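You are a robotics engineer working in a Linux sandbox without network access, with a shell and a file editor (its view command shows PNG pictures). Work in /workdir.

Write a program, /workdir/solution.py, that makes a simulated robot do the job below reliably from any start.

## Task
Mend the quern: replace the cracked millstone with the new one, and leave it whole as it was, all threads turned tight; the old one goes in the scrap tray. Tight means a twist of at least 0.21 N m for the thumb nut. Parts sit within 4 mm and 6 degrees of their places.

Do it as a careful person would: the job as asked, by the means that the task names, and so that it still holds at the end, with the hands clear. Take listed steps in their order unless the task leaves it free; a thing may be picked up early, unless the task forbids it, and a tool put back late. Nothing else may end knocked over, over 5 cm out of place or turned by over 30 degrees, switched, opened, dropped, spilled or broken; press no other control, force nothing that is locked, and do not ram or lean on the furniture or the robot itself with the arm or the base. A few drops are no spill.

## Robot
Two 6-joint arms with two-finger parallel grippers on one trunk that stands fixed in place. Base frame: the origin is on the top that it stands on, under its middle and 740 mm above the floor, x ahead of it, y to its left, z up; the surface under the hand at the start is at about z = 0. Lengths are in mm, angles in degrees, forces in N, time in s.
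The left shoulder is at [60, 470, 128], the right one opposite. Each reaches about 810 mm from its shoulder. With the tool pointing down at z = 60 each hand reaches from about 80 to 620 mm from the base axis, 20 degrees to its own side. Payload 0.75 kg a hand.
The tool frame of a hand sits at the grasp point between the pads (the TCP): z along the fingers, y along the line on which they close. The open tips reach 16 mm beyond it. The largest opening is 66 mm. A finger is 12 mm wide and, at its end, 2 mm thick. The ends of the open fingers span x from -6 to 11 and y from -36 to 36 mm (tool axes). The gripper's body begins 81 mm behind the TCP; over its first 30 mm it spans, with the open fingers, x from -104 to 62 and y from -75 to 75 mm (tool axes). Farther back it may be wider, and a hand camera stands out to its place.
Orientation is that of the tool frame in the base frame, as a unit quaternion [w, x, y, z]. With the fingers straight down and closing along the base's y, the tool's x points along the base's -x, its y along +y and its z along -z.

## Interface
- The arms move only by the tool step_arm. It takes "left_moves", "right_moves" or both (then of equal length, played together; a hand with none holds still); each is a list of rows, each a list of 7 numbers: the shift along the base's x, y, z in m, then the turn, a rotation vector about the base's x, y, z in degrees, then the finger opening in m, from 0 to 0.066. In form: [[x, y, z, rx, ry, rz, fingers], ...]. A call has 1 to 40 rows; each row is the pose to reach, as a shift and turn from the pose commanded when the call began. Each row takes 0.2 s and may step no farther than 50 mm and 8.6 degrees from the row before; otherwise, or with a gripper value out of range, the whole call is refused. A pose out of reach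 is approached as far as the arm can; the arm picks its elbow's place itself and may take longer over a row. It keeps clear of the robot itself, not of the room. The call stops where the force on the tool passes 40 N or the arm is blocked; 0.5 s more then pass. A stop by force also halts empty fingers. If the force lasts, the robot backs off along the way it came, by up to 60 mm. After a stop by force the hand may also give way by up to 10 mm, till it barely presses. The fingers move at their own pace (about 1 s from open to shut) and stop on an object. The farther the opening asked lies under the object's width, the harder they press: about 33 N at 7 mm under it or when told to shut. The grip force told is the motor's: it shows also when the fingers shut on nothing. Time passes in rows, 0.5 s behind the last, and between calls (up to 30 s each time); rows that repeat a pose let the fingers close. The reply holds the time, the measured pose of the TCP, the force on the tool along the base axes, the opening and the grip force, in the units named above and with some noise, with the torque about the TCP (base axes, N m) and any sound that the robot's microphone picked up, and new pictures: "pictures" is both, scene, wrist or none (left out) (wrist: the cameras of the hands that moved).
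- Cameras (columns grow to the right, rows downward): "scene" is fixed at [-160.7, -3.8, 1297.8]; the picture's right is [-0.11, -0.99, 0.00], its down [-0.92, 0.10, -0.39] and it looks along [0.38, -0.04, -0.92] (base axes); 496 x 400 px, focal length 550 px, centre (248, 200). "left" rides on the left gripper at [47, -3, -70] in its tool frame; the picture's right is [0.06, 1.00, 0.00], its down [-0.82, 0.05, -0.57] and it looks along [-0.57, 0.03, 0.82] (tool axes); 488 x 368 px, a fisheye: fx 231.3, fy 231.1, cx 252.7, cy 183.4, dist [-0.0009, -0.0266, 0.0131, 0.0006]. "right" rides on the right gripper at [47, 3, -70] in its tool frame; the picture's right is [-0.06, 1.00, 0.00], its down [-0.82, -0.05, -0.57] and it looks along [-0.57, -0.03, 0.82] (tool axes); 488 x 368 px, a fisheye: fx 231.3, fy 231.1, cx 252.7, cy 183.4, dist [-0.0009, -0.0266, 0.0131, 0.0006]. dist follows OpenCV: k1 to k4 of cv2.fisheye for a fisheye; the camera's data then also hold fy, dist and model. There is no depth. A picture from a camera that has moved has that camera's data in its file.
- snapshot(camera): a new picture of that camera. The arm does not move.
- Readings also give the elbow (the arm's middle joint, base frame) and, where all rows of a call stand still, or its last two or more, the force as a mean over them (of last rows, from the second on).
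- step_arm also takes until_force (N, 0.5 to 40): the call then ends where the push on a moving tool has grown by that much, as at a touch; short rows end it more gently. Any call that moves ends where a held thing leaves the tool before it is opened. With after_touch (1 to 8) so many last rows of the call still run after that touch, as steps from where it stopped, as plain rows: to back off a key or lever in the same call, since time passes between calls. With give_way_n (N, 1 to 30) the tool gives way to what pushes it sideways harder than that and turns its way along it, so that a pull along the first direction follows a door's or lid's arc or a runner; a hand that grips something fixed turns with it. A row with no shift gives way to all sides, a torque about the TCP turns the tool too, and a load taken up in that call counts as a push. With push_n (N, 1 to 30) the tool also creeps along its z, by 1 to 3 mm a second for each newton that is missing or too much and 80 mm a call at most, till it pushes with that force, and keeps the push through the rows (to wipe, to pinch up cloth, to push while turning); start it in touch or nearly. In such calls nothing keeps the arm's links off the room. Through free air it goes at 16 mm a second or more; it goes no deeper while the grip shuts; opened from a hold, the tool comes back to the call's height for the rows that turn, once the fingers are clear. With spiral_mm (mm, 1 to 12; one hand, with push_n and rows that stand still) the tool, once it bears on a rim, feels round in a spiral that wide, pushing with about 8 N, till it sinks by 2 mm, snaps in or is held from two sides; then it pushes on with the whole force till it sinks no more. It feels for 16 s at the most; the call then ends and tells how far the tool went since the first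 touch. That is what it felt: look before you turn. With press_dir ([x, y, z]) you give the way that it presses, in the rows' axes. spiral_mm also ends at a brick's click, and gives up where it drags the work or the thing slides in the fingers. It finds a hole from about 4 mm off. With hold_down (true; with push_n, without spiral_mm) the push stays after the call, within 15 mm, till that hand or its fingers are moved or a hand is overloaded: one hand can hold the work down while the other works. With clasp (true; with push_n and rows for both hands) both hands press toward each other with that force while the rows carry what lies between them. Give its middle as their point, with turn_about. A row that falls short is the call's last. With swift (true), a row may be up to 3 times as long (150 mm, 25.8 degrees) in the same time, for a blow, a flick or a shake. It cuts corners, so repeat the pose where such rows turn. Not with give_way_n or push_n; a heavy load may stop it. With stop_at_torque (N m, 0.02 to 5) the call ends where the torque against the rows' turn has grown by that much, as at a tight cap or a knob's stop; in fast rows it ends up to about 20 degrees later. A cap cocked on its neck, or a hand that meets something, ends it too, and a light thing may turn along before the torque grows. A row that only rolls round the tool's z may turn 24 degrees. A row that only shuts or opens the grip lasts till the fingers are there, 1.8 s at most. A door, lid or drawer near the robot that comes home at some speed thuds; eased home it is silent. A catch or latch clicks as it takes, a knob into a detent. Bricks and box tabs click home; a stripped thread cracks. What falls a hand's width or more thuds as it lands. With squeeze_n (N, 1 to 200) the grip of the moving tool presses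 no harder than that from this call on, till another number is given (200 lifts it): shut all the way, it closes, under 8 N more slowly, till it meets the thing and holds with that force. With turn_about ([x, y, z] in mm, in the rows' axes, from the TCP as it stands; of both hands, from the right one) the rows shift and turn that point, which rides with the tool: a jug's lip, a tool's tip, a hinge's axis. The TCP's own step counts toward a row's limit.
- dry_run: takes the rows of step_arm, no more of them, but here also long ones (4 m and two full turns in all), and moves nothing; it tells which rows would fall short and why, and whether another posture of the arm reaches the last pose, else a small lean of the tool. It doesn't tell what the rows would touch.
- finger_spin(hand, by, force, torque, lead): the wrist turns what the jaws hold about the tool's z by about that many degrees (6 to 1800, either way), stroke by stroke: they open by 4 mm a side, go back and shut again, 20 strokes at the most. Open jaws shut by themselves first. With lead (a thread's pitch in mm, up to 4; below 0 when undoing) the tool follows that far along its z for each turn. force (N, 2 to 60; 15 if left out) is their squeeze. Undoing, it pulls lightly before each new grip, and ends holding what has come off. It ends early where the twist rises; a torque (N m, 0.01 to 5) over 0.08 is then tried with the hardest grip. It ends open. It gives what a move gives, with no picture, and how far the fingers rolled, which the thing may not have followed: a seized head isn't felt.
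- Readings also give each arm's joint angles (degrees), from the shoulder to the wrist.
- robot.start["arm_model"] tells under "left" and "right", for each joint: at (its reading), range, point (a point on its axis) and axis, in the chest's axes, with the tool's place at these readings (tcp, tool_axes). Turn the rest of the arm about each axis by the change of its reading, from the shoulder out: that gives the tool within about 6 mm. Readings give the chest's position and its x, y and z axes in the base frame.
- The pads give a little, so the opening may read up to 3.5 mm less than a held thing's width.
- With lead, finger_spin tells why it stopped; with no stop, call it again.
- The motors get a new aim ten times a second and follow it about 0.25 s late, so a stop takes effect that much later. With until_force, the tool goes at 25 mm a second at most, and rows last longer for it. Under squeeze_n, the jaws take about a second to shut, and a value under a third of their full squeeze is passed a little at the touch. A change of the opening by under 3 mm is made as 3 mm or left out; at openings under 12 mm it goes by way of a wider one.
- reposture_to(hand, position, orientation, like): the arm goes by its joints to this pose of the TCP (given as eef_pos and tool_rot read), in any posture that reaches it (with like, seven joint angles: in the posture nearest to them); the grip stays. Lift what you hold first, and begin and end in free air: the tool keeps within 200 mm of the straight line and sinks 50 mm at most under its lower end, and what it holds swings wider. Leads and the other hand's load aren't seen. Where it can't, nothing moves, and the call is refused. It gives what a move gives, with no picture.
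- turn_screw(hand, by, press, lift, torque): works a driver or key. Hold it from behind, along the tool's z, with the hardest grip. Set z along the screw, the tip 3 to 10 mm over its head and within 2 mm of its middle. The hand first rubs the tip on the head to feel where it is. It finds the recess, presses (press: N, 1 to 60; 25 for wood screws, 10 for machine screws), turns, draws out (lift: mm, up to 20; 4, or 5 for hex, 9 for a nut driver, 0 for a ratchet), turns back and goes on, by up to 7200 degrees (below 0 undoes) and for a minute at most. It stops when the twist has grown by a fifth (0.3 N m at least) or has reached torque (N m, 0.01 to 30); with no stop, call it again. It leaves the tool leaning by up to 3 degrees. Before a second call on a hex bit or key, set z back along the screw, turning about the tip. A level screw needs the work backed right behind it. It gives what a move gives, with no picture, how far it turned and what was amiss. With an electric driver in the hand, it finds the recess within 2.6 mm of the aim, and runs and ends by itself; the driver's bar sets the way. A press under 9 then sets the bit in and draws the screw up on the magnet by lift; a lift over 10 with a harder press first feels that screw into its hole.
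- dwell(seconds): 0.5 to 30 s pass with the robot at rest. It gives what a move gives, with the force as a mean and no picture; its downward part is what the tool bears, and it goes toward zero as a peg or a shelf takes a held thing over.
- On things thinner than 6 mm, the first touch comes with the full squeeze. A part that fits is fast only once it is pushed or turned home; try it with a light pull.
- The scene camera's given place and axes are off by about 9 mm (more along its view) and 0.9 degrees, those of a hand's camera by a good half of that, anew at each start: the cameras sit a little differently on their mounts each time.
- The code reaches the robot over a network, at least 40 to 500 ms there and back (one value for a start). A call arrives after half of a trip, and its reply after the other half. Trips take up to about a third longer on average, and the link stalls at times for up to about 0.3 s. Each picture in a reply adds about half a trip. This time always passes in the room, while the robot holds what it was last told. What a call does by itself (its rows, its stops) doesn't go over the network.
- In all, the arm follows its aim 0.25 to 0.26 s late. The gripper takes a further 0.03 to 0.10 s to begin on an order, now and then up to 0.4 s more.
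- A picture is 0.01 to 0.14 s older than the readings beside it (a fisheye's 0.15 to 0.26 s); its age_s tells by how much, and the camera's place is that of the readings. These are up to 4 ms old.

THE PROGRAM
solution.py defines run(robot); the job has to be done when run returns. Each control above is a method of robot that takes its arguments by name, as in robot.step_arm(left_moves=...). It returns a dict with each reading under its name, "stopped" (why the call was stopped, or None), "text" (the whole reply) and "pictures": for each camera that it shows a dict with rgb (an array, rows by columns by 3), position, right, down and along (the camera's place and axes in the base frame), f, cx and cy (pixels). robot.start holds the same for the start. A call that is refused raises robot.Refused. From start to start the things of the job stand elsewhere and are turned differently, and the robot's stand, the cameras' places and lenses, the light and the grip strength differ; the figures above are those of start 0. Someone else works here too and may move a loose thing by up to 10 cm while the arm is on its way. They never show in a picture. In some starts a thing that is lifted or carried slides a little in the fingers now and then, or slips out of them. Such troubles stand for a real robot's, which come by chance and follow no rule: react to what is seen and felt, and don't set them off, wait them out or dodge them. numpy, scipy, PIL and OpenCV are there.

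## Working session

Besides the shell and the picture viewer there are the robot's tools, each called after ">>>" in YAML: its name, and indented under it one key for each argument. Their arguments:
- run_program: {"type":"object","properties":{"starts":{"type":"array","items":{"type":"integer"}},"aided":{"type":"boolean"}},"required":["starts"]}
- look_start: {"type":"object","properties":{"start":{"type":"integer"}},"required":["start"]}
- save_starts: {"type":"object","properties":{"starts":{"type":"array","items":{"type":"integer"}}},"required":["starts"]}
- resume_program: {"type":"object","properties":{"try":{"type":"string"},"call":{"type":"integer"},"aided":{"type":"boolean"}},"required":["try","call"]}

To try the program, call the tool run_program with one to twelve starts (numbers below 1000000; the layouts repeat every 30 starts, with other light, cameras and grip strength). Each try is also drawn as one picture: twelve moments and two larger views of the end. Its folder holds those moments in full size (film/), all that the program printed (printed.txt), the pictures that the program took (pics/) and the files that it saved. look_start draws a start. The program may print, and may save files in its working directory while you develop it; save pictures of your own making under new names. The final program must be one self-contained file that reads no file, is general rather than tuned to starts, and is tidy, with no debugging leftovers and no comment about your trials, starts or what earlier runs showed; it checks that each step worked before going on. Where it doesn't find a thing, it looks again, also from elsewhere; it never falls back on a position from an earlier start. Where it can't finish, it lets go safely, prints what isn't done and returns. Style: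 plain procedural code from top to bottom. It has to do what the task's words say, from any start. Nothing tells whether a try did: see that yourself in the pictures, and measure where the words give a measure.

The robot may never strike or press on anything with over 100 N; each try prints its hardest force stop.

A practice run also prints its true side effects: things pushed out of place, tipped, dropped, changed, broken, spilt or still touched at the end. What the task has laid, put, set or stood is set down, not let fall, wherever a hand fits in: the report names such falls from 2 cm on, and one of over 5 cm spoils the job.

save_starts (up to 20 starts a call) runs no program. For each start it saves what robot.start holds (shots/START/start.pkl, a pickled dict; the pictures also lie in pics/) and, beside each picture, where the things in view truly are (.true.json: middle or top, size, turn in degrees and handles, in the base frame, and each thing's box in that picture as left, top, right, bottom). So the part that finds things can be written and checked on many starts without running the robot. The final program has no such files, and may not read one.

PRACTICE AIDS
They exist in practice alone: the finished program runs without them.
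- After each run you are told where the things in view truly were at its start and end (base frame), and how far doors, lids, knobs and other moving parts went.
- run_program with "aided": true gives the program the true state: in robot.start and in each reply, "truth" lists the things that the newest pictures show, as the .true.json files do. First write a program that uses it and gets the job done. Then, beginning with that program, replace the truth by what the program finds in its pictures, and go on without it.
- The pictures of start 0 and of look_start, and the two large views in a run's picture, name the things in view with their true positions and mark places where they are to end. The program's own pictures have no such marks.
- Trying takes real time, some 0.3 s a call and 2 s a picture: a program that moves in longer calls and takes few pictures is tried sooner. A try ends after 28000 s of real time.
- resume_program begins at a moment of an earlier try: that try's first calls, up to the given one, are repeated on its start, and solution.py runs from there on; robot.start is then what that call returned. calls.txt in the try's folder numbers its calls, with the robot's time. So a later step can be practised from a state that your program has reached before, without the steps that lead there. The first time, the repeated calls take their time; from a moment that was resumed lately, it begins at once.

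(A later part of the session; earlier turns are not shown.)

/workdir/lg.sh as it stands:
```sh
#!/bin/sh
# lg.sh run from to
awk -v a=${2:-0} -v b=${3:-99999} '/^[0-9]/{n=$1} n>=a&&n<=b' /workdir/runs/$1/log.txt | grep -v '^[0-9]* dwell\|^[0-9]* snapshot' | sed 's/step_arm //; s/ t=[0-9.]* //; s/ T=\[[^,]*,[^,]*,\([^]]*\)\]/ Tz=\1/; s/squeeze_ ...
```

```bash
cd /workdir; cat src/g_hands.py src/h_job.py
```

```text
# ---------------------------------------------------------------- choosing a hold

def hold_of(part, turn, lean=0.0):
    """The tool's pose in the part's frame when it holds the part."""
    return up(part.anchor) @ spin(turn) @ pose(turn=(0, -lean, 0)) @ DOWN @ pose(-np.array(part.pad, float))


def clearance(T, part):
    """The least distance between the open hand at T and the things that stand round a part."""
    body = [(x, y, -81) for x in np.linspace(-104, 62, 12) for y in np.linspace(-75, 75, 11)]
    fingers = (np.array(FINGER_HULL, float) + [0, JAWS / 2, 0])[3:]
    P, least = put(T, np.vstack([body, CAMERA_HULL, fingers, fingers * [1, -1, 1]])), 99.0
    for solids, place in screens(part):
        x, y, z = put(inv(place), P).T
        for kind, *size in solids:
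            if kind in ("box", "slot"):
                aside = np.hypot(x - x.clip(*size[:2]), y - y.clip(*size[2:4]))
            else:
                aside = np.hypot(x - size[0], y - size[1]) - size[2] if len(size) == 5 else np.hypot(x, y) - size[1]
            least = min(least, np.hypot(aside.clip(0), (z - size[-1]).clip(0)).min())
    return least


def over_spindle(at):
    """How far a part at this pose has to rise to be clear of the spindle."""
    return max(0.0, S.base.at[2, 3] + SPINDLE_TOP - at[2, 3]) if apart(at, S.base.at) < 20 else 0.0


def awkwardness(arm, part, hold, places):
    """How ill a hold suits the places of a part; infinite if the arm does not reach them with some to spare."""
    wrist = 0.0
    for at in places[::-1]:
        outward = spin(heading(arm, at))[:3, 0] * part.spare
        for T in (pose(outward) @ up(max(25, over_spindle(at) + 16)) @ at @ hold, at @ hold):
            q = joints_for(arm, T)
            if q is None:
                return np.inf
            wrist = max(wrist, abs(q[5]))
    room = min(clearance(at @ hold, part) for at in places)
    return 10 * max(0, 20 - room) + 0.1 * wrist + 2 * max(0, wrist - 140)


def choose_hold(arm, part, goal):
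    """The most upright hold in which the arm can take the part from where it is to the goal."""
    turns = (0, 180) if part is S.crank else range(0, 360, 15)
    for lean in range(0, 40, 4):
        options = [(hold_of(part, turn, side * lean), 30 * (side < 0) + 20 * (part is S.crank and turn > 0))
                   for turn in turns for side in ((1, -1) if lean else (1,))]
        costs = [awkwardness(arm, part, hold, [part.at, goal]) + extra for hold, extra in options]
        if min(costs) < np.inf:
            return options[np.argmin(costs)][0]
    raise Stuck(f"the {arm.name} arm cannot carry the {part.name} to its place")


def swung(arm, part, place):
    """The part's pose at a place if the arm only swings it there."""
    return pose(place[:3, 3], (0, 0, yaw_of(part.at) + heading(arm, place) - heading(arm, part.at)))


def best_turn(arm, place, angles):
    """The place, turned by that one of the angles which suits the held part best."""
    return min((place @ spin(angle) for angle in angles), key=lambda at: awkwardness(arm, arm.load, inv(arm.held), [at]))


# ---------------------------------------------------------------- picking and placing

def holds(arm, part):
    return part.width - 4 < arm.width < part.width + 2


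def height_of(part):
    """How far a part stands above its seat on the quern."""
    return part.at[2, 3] - S.base.at[2, 3] - part.seat


def look_at(arm, part, radius=0.0):
    """Updates a part's pose, and the quern's if the part sits on it, from the hand's camera."""
    view = photo(arm)
    if part.mounted:
        if not track_quern(view):
            return False
        part.at = pose((*S.base.at[:2, 3], part.at[2, 3]), (0, 0, yaw_of(part.at)))
        return observe(view, part, [0.7, 0.7, 3, 0.3, 0.3, 4])
    seen = observe(view, part, [15, 15, 3, part.wobble, part.wobble, 15], radius)
    if seen and part is S.new and radius:
        turn_stone(view, part)
    return seen


def find_again(part):
    """Looks for a lost part with the scene camera."""
    for _ in range(3):
        view = overview()
        if track_quern(view) if part.mounted else spot(view, part):
            return
    raise Stuck(f"the {part.name} was not found")


def close_in(arm, part, hold):
    """Brings the open fingers round the part by sight. Tells whether they got there."""
    for _ in range(4):
        settle(arm, part.at @ hold, 0.9, 1.3, 5)
        if not look_at(arm, part):
            return False
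        error = gap(part.at @ hold, arm.at)
        if np.hypot(*error[:2]) < 1.4 and abs(error[2]) < 2 and np.linalg.norm(error[3:]) < 2.5:
            return True
        if np.linalg.norm(error) > 10:
            break
    return False


def take(arm, part):
    arm.load, arm.held, part.mounted = part, inv(arm.at) @ part.at, False


def pick(arm, part, place):
    """Finds the part with the hand's camera and grips it in a way that suits the goal which place() gives."""
    for _ in range(6):
        arm.fingers, expected = JAWS, part.at
        travel(arm, leaned(arm, up(45 if part.mounted else 85) @ part.at @ choose_hold(arm, part, place())))
        if not look_at(arm, part, 120):
            find_again(part)
            continue
        if apart(part.at, expected) > 25:
            continue
        hold, expected = choose_hold(arm, part, place()), part.at
        if np.linalg.norm(gap(part.at @ hold, arm.at)[3:]) > 25:
            glide(arm, leaned(arm, up(45 if part.mounted else 85) @ part.at @ hold))
        glide(arm, up(25) @ part.at @ hold, 15)
        if not look_at(arm, part, 10) or np.linalg.norm(gap(part.at, expected)) > 15:
            continue
        glide(arm, part.at @ hold, 8)
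        if close_in(arm, part, hold):
            grip(arm, 0, part.squeeze)
            if holds(arm, part):
                return take(arm, part)
            grip(arm, JAWS)
        glide(arm, leaned(arm, up(40) @ arm.at), 15)
    raise Stuck(f"the {part.name} could not be gripped")


def check_load(arm, view=None):
    """Makes sure that the hand still holds its part and, from a view, finds how it sits in the fingers."""
    part = arm.load
    if not holds(arm, part):
        arm.load = None
        raise Slipped(part.name)
    if view is None:
        return
    about = arm.at @ pose((0, 0, 10))
    slid = [up(-drop) @ about @ pose(turn=(0, tip, 0)) @ inv(about) @ part.at for drop in (0, 4, 8) for tip in (0, -7, 7)]
    if observe(view, part, [2, 2, 2, part.wobble, part.wobble, 3], guesses=slid):
        arm.held = inv(arm.at) @ part.at


def lift(arm, height=20.0):
    """Raises the held part straight up, step by step, till it is clear of its support."""
    start, height = arm.at, max(height, over_spindle(arm.load.at) + 8)
    for _ in range(16):
        risen = arm.at[2, 3] - start[2, 3]
        if risen > height:
            return check_load(arm, photo(arm))
        glide(arm, leaned(arm, up(min(risen + (10 if risen < 3 else 20), height + 6)) @ start), 6)
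        check_load(arm)
    raise Stuck(f"the {arm.load.name} does not lift")


def lower(arm, goal, depth):
    """Lowers the held part to the goal, and that far past it. Tells whether it came to bear on something."""
    T, free, lag, eased = goal @ inv(arm.held), None, 0.0, lead(arm)
    for _ in range(40):
        above = arm.at[2, 3] - T[2, 3]
        if above < -depth:
            break
        stride = np.clip(0.7 * (above - 5), 3, 20)
        glide(arm, up(above - stride) @ T, max(4, stride / 3))
        check_load(arm)
        sunk = above - (arm.at[2, 3] - T[2, 3])
        lag = lag + stride - sunk if sunk < 0.4 * stride else 0.0
        if lag > 7 or free is not None and arm.force[2] > free + 6.5:
            send(arm, [arm.q] * 2, offset=eased)
            return True
        if not lag:
            free, eased = arm.force[2] if free is None else (free + arm.force[2]) / 2, lead(arm)
    return False


def release(arm):
    """Opens the fingers and takes them up off the part."""
    arm.load = None
    grip(arm, JAWS)
    glide(arm, leaned(arm, up(45) @ arm.at), 15)


def set_down(arm, goal):
    """Stands the held part on a level place. Tells whether it did; if something is in the way, it keeps it."""
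    part = arm.load
    travel(arm, up(30) @ goal @ inv(arm.held))
    check_load(arm, photo(arm))
    for _ in range(2):
        lower(arm, goal, 15)
        check_load(arm, photo(arm))
        if part.at[2, 3] < goal[2, 3] + 8:
            release(arm)
            return look_at(arm, part, 40)
    lift(arm, 30)
    return False


# ---------------------------------------------------------------- onto the spindle

def seat_of(part):
    """Where a part belongs on the quern as that stands now."""
    if part is S.crank:
        turn = wrap(yaw_of(S.new.at) - yaw_of(S.base.at), 90)
        return pose((*S.new.at[:2, 3], S.base.at[2, 3] + CRANK_SEAT), (0, 0, yaw_of(S.base.at) + turn))
    return S.base.at @ up(part.seat) @ spin(yaw_of(part.at) - yaw_of(S.base.at) if part is S.nut else 0)


def regard(arm):
    """Finds from one picture how the held part sits in the fingers and where the quern stands."""
    view = photo(arm)
    check_load(arm, view)
    seen = track_quern(view, arm.load is not S.new or apart(S.new.at, S.base.at) > 40)
    if seen and arm.load is S.crank:
        observe(view, S.new, [0.7, 0.7, 0.3, 0.3, 0.3, 0.5])
    return seen


def survey_seat(arm):
    """Looks past the held part at the quern, then brings the part over the spindle."""
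    part = arm.load
    for _ in range(4):
        T, expected = up(SPINDLE_TOP - part.seat + 14) @ seat_of(part) @ inv(arm.held), S.base.at
        if part is S.nut:
            T = aim(arm, T[:3, 3])
        aside = T[:3, 0] * [-70, -70, 0] * (part is S.new)
        travel(arm, leaned(arm, pose(aside) @ T))
        if not regard(arm):
            track_quern(overview())
        elif apart(S.base.at, expected) < 15:
            return glide(arm, up(SPINDLE_TOP - part.seat + 14) @ seat_of(part) @ inv(arm.held), 15)
    raise Stuck("the quern was not found")


def hover(arm, height, across):
    """Holds the part that high over its seat, in line with the spindle, by sight."""
    part = arm.load
    for _ in range(4):
        settle(arm, up(height) @ seat_of(part) @ inv(arm.held), across, 2.0, 6)
        regard(arm)
        error = gap(up(height) @ seat_of(part), part.at)
        log("hover", error)
        if np.hypot(*error[:2]) < 1.5 * across and np.linalg.norm(error[3:]) < 1.5:
            return


def feel(arm):
    """Lets the robot feel for the fit with a small spiral, pressing straight down."""
    send(arm, [arm.q] * 2, push_n=5, spiral_mm=3, press_dir=[0, 0, -1])
    check_load(arm)


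def slip_on(arm):
    """Slips the held part down the spindle till it rests. Tells whether it got there."""
    part = arm.load
    tip, passed = SPINDLE_TOP - part.seat, (part.catch + max(part.rest, part.catch - 10)) / 2
    if part.catch < tip - 5:
        hover(arm, tip + 6, 1.0)
        lower(arm, up(part.catch + 8) @ seat_of(part), 0)
    hover(arm, part.catch + 6, 0.6)
    for attempt in range(3):
        bears = lower(arm, up(part.catch) @ seat_of(part), 12)
        if not bears:
            lower(arm, up(part.rest) @ seat_of(part), 12)
        regard(arm)
        log("slip_on", attempt, bears, height_of(part)); tr("millstone", "quern crank", "thumb nut", "quern base")
        if height_of(part) < part.rest + 3.2:
            return True
        if height_of(part) > passed and attempt < 2:
            feel(arm)
    return False


def mount(arm):
    """Puts the held part on the spindle. Tells whether it sits there; if it does not fit, the hand keeps it."""
    part = arm.load
    survey_seat(arm)
    if part is S.nut:
        align_command(arm)
        roll(arm, STROKE - rolled(arm))
    if not slip_on(arm):
        lift(arm, 5)
        return False
    arm.load, part.mounted = None, True
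    if part is S.nut:
        roll(arm, -STROKE - rolled(arm), 12, stop_at_torque=SEATED)
        grip(arm, NUT_JAWS)
    else:
        release(arm)
    part.at = up(part.rest) @ seat_of(part) if part is not S.new else pose(seat_of(part)[:3, 3], (0, 0, yaw_of(part.at)))
    part.mounted = look_at(arm, part) and abs(height_of(part) - part.rest) < 4
    return part.mounted


# ---------------------------------------------------------------- the thread

def nut_hold(arm):
    """The hold on the mounted nut with the wrist as it stands."""
    return inv(S.nut.at) @ pose(S.nut.at[:3, 3]) @ hold_of(S.nut, yaw_of(arm.at) + 180)


def grip_nut(arm, wrist, squeeze):
    """Rolls the open hand to that wrist angle and grips the nut on the spindle."""
    arm.fingers = NUT_JAWS
    for _ in range(6):
        above = up(25) @ S.nut.at @ nut_hold(arm)
        if apart(arm.at, above) > 6:
            travel(arm, aim(arm, above[:3, 3]))
            align_command(arm)
            if not look_at(arm, S.nut):
                find_again(S.nut)
            continue
        if abs(wrist - rolled(arm)) > 5:
            roll(arm, wrist - rolled(arm))
        if close_in(arm, S.nut, nut_hold(arm)):
            grip(arm, 0, squeeze)
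            if holds(arm, S.nut):
                return
            grip(arm, NUT_JAWS)
        glide(arm, up(25) @ arm.at, 15)
        if not look_at(arm, S.nut):
            find_again(S.nut)
    raise Stuck("the thumb nut could not be gripped")


def unscrew(arm):
    """Undoes the nut stroke by stroke till a light pull takes it off the thread. The hand keeps it."""
    for _ in range(14):
        grip_nut(arm, -STROKE, S.nut.squeeze)
        height, held = height_of(S.nut), inv(arm.at) @ S.nut.at
        roll(arm, STROKE - rolled(arm))
        log("stroke from", height); tr("thumb nut", "quern base")
        if height > S.nut.rest - 2 and holds(arm, S.nut):
            here = arm.at
            glide(arm, up(10) @ here, 4)
            if arm.at[2, 3] - here[2, 3] > 1.5:
                S.nut.at = arm.at @ held
                return take(arm, S.nut)
            glide(arm, here, 8)
        grip(arm, NUT_JAWS)
    raise Stuck("the thumb nut does not come off")


def pull_tight(arm):
    """Turns the seated nut on by small steps. Tells whether it has borne the full twist."""
    for _ in range(20):
        if not holds(arm, S.nut) or rolled(arm) < -STROKE - 6:
            break
        if arm.twist > TIGHT:
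            return True
        roll(arm, -1.5)
    return False


def screw_down(arm):
    """Turns the nut down stroke by stroke, and tight."""
    for _ in range(16):
        seated = height_of(S.nut) < 1.2
        grip_nut(arm, STROKE / 2 if seated else STROKE, 200 if height_of(S.nut) < 3.5 else S.nut.squeeze)
        height = height_of(S.nut)
        if height > S.nut.rest - 1:
            glide(arm, up(-3) @ arm.at, 4)
        stopped = roll(arm, -STROKE - rolled(arm), 5 if height < 3.2 else 20, stop_at_torque=SEATED)["stopped"]
        tight = stopped and height < 3.2 and pull_tight(arm)
        log("stroke from", height, stopped, tight, arm.twist); tr("thumb nut", "quern base")
        grip(arm, NUT_JAWS)
        if stopped:
            glide(arm, up(22) @ arm.at, 15)
            align_command(arm)
            if look_at(arm, S.nut) and tight and height_of(S.nut) < 2:
                return
    raise Stuck("the thumb nut does not go tight")


# ---------------------------------------------------------------- the job

def prepare(robot):
    """Calibrates the arms and finds the quern, the new stone and the tray."""
    S.robot, S.scene_fix = robot, np.eye(4)
    make_parts()
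    S.arms = {hand: make_arm(hand, robot.start) for hand in HANDS}
    for arm in S.arms.values():
        withdraw(arm)
        align_command(arm)
    calibrate()
    for part in (S.old, S.crank, S.nut):
        part.at, part.mounted = S.base.at @ up(part.seat), True
    find_again(S.new)
    find_again(S.tray)


def nearest_arm(part):
    return min(S.arms.values(), key=lambda arm: apart(pose(arm.points[0]), part.at))


def work_with(arm):
    for other in S.arms.values():
        if other is not arm:
            withdraw(other)


def fetch_fallen(arm, part):
    """Finds a part that has left the fingers: on the spindle, or loose."""
    print(f"The {part.name} slipped out of the fingers; looking for it.")
    grip(arm, JAWS)
    fell, part.mounted = part.at, over_spindle(part.at) > 0 or apart(part.at, S.base.at) < 20
    glide(arm, leaned(arm, up(30) @ arm.at), 15)
    if part.mounted:
        part.at = pose(put(S.base.at, (0, 0, part.seat + part.rest)), (0, 0, yaw_of(fell)))
        part.mounted = look_at(arm, part)
    if not part.mounted:
        part.at = pose((*fell[:2, 3], BOARD_Z), (0, 0, yaw_of(fell)))
        if not look_at(arm, part, 120):
            find_again(part)


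def shift(arm, part, place, deliver):
    """Takes a part to the goal that place() gives and deliver() reaches; fetches it again if that fails."""
    work_with(arm)
    for _ in range(6):
        try:
            if arm.load is None:
                pick(arm, part, place)
                lift(arm)
            elif over_spindle(part.at) > 0:
                lift(arm)
            if deliver(arm):
                return
            if arm.load is None:
                fetch_fallen(arm, part)
        except Slipped:
            fetch_fallen(arm, part)
    raise Stuck(f"the {part.name} could not be put in its place")


def park(arm, part, place):
    """Lays the crank or the nut aside on the board."""
    def deliver(arm):
        nonlocal place
        if set_down(arm, best_turn(arm, place, range(0, 360, 180 if part is S.crank else 15))):
            return True
        place = free_places(overview(), arm)[part is S.nut]
        return False

    def goal():
        near = swung(arm, part, place)
        return near if part is S.nut else place @ spin(180 * (abs(wrap(yaw_of(near) - yaw_of(place))) > 90))

    shift(arm, part, goal, deliver)


def in_tray():
    x, y, z = put(inv(S.tray.at), S.old.at[:3, 3])
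    return max(abs(x), abs(y)) < 24 and z < 12 and tilt_of(S.old.at) < 10


def scrap(arm):
    """Looks past the held stone for the tray and stands the stone in it."""
    for _ in range(4):
        T, expected = up(75) @ swung(arm, S.old, S.tray.at) @ inv(arm.held), S.tray.at
        travel(arm, leaned(arm, pose(T[:3, 0] * [-85, -85, 0]) @ T))
        view = photo(arm)
        check_load(arm, view)
        if not observe(view, S.tray, [15, 15, 2, 0.3, 0.3, 15], 120):
            find_again(S.tray)
        elif apart(S.tray.at, expected) < 30:
            break
    if not set_down(arm, best_turn(arm, S.tray.at @ up(4), range(0, 360, 15))):
        return False
    return look_at(arm, S.tray, 120) and in_tray()


def take_off_nut():
    arm = nearest_arm(S.base)
    S.crank_place, nut_place = free_places(overview(), arm)
    unscrew(arm)
    park(arm, S.nut, nut_place)


def take_off_crank():
    park(nearest_arm(S.base), S.crank, S.crank_place)


def scrap_old_stone():
    arm = nearest_arm(S.tray)
    shift(arm, S.old, lambda: swung(arm, S.old, S.tray.at @ up(4)), scrap)


def fit_new_stone():
    shift(nearest_arm(S.new), S.new, lambda: seat_of(S.new), mount)


def fit_crank():
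    shift(nearest_arm(S.base), S.crank, lambda: seat_of(S.crank), mount)


def fit_nut():
    arm = nearest_arm(S.base)
    shift(arm, S.nut, lambda: swung(arm, S.nut, seat_of(S.nut)), mount)
    screw_down(arm)


def let_go():
    """Sets down whatever a hand still holds and takes both hands clear."""
    for arm in S.arms.values():
        try:
            if arm.load is not None:
                lower(arm, pose((*arm.load.at[:2, 3], BOARD_Z), (0, 0, yaw_of(arm.load.at))), 20)
        except (Stuck, Slipped, S.robot.Refused):
            print(f"The {arm.name} hand could not set its load down.")
        arm.load = None
        grip(arm, JAWS)
        withdraw(arm)


STEPS = [("take off the thumb nut", take_off_nut), ("take off the crank", take_off_crank),
         ("put the cracked stone in the scrap tray", scrap_old_stone), ("fit the new stone", fit_new_stone),
         ("fit the crank", fit_crank), ("fit and tighten the thumb nut", fit_nut)]


def run(robot):
    done = 0
    try:
        prepare(robot)
        for _, action in STEPS:
            action()
            done += 1
        print("The quern is mended.")
    except (Stuck, robot.Refused) as trouble:
        print(f"Stopped: {trouble}. Not done: " + "; ".join(name for name, _ in STEPS[done:]) + ".")
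    let_go()
```

```bash
cd /workdir; ./lg.sh 018_start5 184 240; cat vw.py; cat runs/018_start5/printed.txt | tail -20
```

```text
 thumb nut seen 0.71 [ 235.2 -149.3 11.2] yaw 120.0 tilt 0.1 change [-0.1 -0.5 0.7 0.1 -0. 0. ]
 truth quern base [350.0, -52.0, 75.0] yaw -71.0 tilt 0
 truth millstone [177.0, 177.0, 40.0] yaw 9.0 tilt 0
 truth cracked millstone [347.0, -43.0, 94.0] yaw -71.0 tilt 0
 truth quern crank [348.0, -45.0, 140.0] yaw -71.0 tilt 0
 truth thumb nut [230.0, -150.0, 18.0] yaw -136.0 tilt 0
 truth scrap tray [268.0, -263.0, 22.0] yaw -88.0 tilt 0
 CHECKPOINT 1 184
185 r rows=6 at=[ 235.2 -153.6 193.5] tilt=[-0.7 0.3] j7=-26.1 F=[0.5, 0.3, -2.4] Tz= 0.0 w=52.4/0.0
186 r rows=13 at=[350.4 -42.7 189.8] tilt=[-0.5 0.3] j7=-49.7 F=[-4.1, -6.0, -2.8] Tz= -0.03 w=52.4/0.0
187 r rows=2 at=[352.2 -41.4 178.9] tilt=[-0.1 0.2] j7=-49.9 F=[3.9, 6.0, 1.3] Tz= -0.01 w=52.4/0.1
 quern seen 0.92 [352.2 -44.5 10.9] yaw -71.1 tilt 0.1
 crank seen 0.78 [352.4 -44.5 114.2] yaw -70.8 tilt 0.1 change [0.2 0.1 0.2 0.1 0. 0.3]
190 r rows=3 at=[352. -41. 158.8] tilt=[ 0.3 -0.1] j7=-49.9 F=[6.1, 7.6, 1.9] Tz= 0.01 w=52.4/0.0
 quern seen 0.88 [352.3 -44.8 10.8] yaw -71.1 tilt 0.1
 crank seen 0.36 [352.5 -44.7 114. ] yaw -70.7 tilt 0.1 change [ 0.3 0.1 -0.2 0.1 0. 0.1]
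193 r rows=2 at=[350.9 -42.9 174.8] tilt=[-0. 0.] j7=-50.1 F=[-4.5, -5.3, -2.9] Tz= -0.02 w=52.4/0.0
 quern seen 0.92 [352.2 -44.7 11. ] yaw -71.2 tilt 0.1
 crank seen 0.70 [352.4 -44.7 114.3] yaw -70.9 tilt 0.1 change [ 0.2 0.1 -0. 0.1 0. 0.1]
196 r rows=3 at=[352. -42.2 159.9] tilt=[-0.1 0.1] j7=-50.4 F=[5.2, 7.9, 0.8] Tz= 0.01 w=52.4/0.1
 quern seen 0.91 [352.7 -44.6 10.8] yaw -71.2 tilt 0.0
 crank seen 0.35 [352.7 -44.5 114. ] yaw -70.9 tilt 0.1 change [ 0. 0.1 -0.1 0.1 0. -0. ]
199 r rows=2 at=[351. -43.9 174.1] tilt=[-0.1 0.1] j7=-50.0 F=[-3.6, -5.9, -2.4] Tz= 0.01 w=52.4/0.0
 quern seen 0.91 [352.1 -45. 10.9] yaw -71.1 tilt 0.1
 crank seen 0.62 [352.3 -44.9 114.2] yaw -70.7 tilt 0.1 change [ 0.2 0.2 -0. 0.1 0. 0. ]
202 r rows=3 at=[351.8 -40.9 164.3] tilt=[0.5 0. ] j7=-50.5 F=[4.6, 5.0, 1.7] Tz= -0.04 w=52.4/0.0
 quern seen 0.93 [352.4 -44.6 10.6] yaw -71.1 tilt 0.1
 crank seen 0.45 [352.5 -44.6 113.9] yaw -70.9 tilt 0.1 change [ 0.1 0. 0. 0.1 0. -0.2]
205 r rows=5 at=[350.9 -41.6 129. ] tilt=[0.2 0.1] j7=-50.0 F=[2.7, 4.5, 1.6] Tz= 0.03 w=52.4/0.1
206 r rows=2 at=[351.3 -43.3 128.8] tilt=[-0.3 0.2] j7=-50.1 F=[-1.5, -1.2, -1.2] Tz= -0.02 w=52.4/0.1
207 r rows=2 at=[351.1 -43.8 130.1] tilt=[-0.4 0.3] j7=-49.9 F=[-0.5, -1.7, -1.3] Tz= -0.01 w=52.4/0.1
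208 r rows=2 at=[352. -42.5 135.1] tilt=[-0. 0.] j7=-50.3 F=[-1.6, -2.7, -1.8] Tz= 0.0 w=52.4/0.0
209 r rows=2 at=[352. -42.4 135.4] tilt=[-0. 0.] j7=-50.3 F=[-1.5, -2.6, -1.2] Tz= 0.0 w=52.4/0.1
210 r rows=2 at=[352.9 -40.7 132.4] tilt=[ 0.5 -0.4] j7=-49.9 F=[3.4, 4.9, 0.7] Tz= 0.0 w=52.4/0.0
 quern seen 0.83 [352.3 -44.8 10.9] yaw -71.0 tilt 0.0
 crank seen 0.46 [355. -52.3 114.2] yaw -70.9 tilt 0.0 change [ 2.7 -7.5 0. 0. 0. -0.1]
213 r rows=3 at=[354. -47.9 130.7] tilt=[-0. 0.3] j7=-50.6 F=[4.4, 5.6, 1.1] Tz= 0.0 w=52.4/0.1
214 r rows=2 at=[353.4 -51. 131.9] tilt=[-0.4 0.4] j7=-50.7 F=[2.5, 2.2, -1.0] Tz= 0.0 w=52.4/0.0
215 r rows=2 at=[353.6 -50.8 133.6] tilt=[-0.2 0.2] j7=-51.0 F=[1.8, 3.2, -1.2] Tz= -0.03 w=52.4/0.1
216 r rows=2 at=[354.7 -49.3 134.2] tilt=[0.3 0.1] j7=-51.0 F=[3.7, 5.5, 0.0] Tz= 0.03 w=52.4/0.1
217 r rows=2 at=[353.9 -48.8 133.3] tilt=[ 0.1 -0.4] j7=-50.3 F=[4.1, 5.9, 0.3] Tz= -0.02 w=52.4/0.0
 quern seen 0.82 [352.5 -44.5 10.9] yaw -71.1 tilt 0.1
 crank seen 0.43 [355.3 -52.7 114.9] yaw -71.3 tilt 0.0 change [ 2.8 -8.2 0.6 -0. 0. -0.3]
220 r rows=4 at=[352.1 -50.2 170.4] tilt=[-0.2 -0. ] j7=-50.2 F=[-3.9, -6.1, -1.4] Tz= 0.0 w=52.4/0.1
221 r rows=2 at=[350.4 -41.1 177.9] tilt=[-0.2 -0.2] j7=-49.7 F=[-4.0, -6.1, -3.4] Tz= -0.05 w=52.4/0.1
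 quern seen 0.91 [352.5 -44.9 10.8] yaw -71.1 tilt 0.1
 crank seen 0.79 [352.5 -44.8 114.1] yaw -70.9 tilt 0.1 change [-0. 0.1 -0.1 0. 0. 0.1]
224 r rows=3 at=[352.4 -40.1 159.2] tilt=[ 0.3 -0.1] j7=-50.0 F=[5.3, 7.4, 2.0] Tz= -0.03 w=52.4/0.0
 quern seen 0.90 [352.1 -44.4 10.9] yaw -71.1 tilt 0.1
 crank seen 0.40 [352.4 -44.4 114.2] yaw -70.7 tilt 0.1 change [0.3 0. 0. 0.1 0. 0.1]
227 r rows=2 at=[350.6 -42.9 175. ] tilt=[-0.1 0.2] j7=-50.2 F=[-2.8, -6.6, -2.1] Tz= 0.02 w=52.4/0.0
 quern seen 0.92 [352.2 -44.4 11.1] yaw -71.1 tilt 0.1
 crank seen 0.75 [352.3 -44.5 114.3] yaw -70.8 tilt 0.1 change [ 0.1 -0. 0. 0.1 0. 0.1]
230 r rows=3 at=[352.9 -41.7 161.3] tilt=[0.1 0. ] j7=-50.1 F=[3.7, 5.9, 2.5] Tz= 0.0 w=52.4/0.0
 quern seen 0.91 [352.2 -44.4 10.7] yaw -71.1 tilt 0.1
 crank seen 0.38 [352.4 -44.5 114.1] yaw -70.8 tilt 0.1 change [ 0.1 -0.1 0.1 0.1 0. -0. ]
233 r rows=2 at=[350.8 -42.4 172.9] tilt=[-0.3 0.2] j7=-49.9 F=[-4.5, -5.9, -2.0] Tz= 0.04 w=52.4/0.0
 quern seen 0.92 [352.3 -44.9 10.8] yaw -71.2 tilt 0.1
 crank seen 0.65 [352.5 -44.8 114.1] yaw -70.8 tilt 0.1 change [0.2 0.2 0. 0.1 0. 0.1]
236 r rows=3 at=[351.8 -42.7 159.3] tilt=[0.2 0.1] j7=-50.2 F=[2.8, 4.6, 0.5] Tz= -0.05 w=52.4/0.0
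 quern seen 0.90 [352.3 -44.5 10.8] yaw -71.1 tilt 0.1
 crank seen 0.34 [352.4 -44.6 114.2] yaw -70.8 tilt 0.1 change [ 0.2 -0. 0. 0.1 0. -0.1]
 calls 238 real 524 cpu 28
"""vw.py run n1 n2 ... : montage of views (by call number) with the outlines known AFTER the view (state of next view) """
from hx import *
import argparse
a=argparse.ArgumentParser(); a.add_argument('run'); a.add_argument('n',type=int,nargs='*'); a.add_argument('-s',type=float,default=2); a.add_argument('-c',type=int,default=2); a.add_argument('-x',type=int,nargs=4); a.add_argument('-o',action='store_true')
a=a.parse_args(); make_parts()
V=pickle.load(open(f'runs/{a.run}/views.pkl','rb'))
if not a.n: print([(v.n, v.arm.name[0] if v.arm else 's') for v in V]); sys.exit()
ims=[]
for n in a.n:
    v=min(V,key=lambda v:abs(v.n-n)); items=[]
    st=getattr(v,'after',v.state)
    for p in S.parts: p.at=st[p.name][0]
    if a.o:
        for p in S.parts:
            if p.at is not None:
                P,px,_=outline(v,p.solids,p.at,screens(p)); items.append((px[usable(v,px)],(0,255,0)))
    im=draw(v,items,a.s)
    if a.x: im=im[int(a.x[1]*a.s):int(a.x[3]*a.s),int(a.x[0]*a.s):int(a.x[2]*a.s)]
    im=im.copy(); cv2.putText(im,str(v.n),(4,16),0,0.6,(0,255,255),2); ims.append(im)
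h=max(i.shape[0] for i in ims); w=max(i.shape[1] for i in ims)
ims=[cv2.copyMakeBorder(i,0,h-i.shape[0],0,w-i.shape[1],0) for i in ims]
while len(ims)%a.c: ims.append(np.zeros_like(ims[0]))
cv2.imwrite('v/a.png',np.vstack([np.hstack(ims[i:i+a.c]) for i in range(0,len(ims),a.c)]))
  File "solution.py", line 4, in run
    devrun(robot)
    ~~~~~~^^^^^^^
  File "/workdir/hx.py", line 88, in devrun
    action(); tr(*ALL); save(str(k + 1))
    ~~~~~~^^
  File "/workdir/core.py", line 1344, in take_off_crank
    park(nearest_arm(S.base), S.crank, S.crank_place)
    ~~~~^^^^^^^^^^^^^^^^^^^^^^^^^^^^^^^^^^^^^^^^^^^^^
  File "/workdir/core.py", line 1312, in park
    shift(arm, part, goal, deliver)
    ~~~~~^^^^^^^^^^^^^^^^^^^^^^^^^^
  File "/workdir/core.py", line 1286, in shift
    pick(arm, part, place)
    ~~~~^^^^^^^^^^^^^^^^^^
  File "/workdir/core.py", line 991, in pick
    raise Stuck(f"the {part.name} could not be gripped")
core.Stuck: the crank could not be gripped
```

```bash
cd /workdir; export OMP_NUM_THREADS=1; python3 vw.py 018_start5 189 192 212 219 -o -s 1.6
```

```text
(no output)
```

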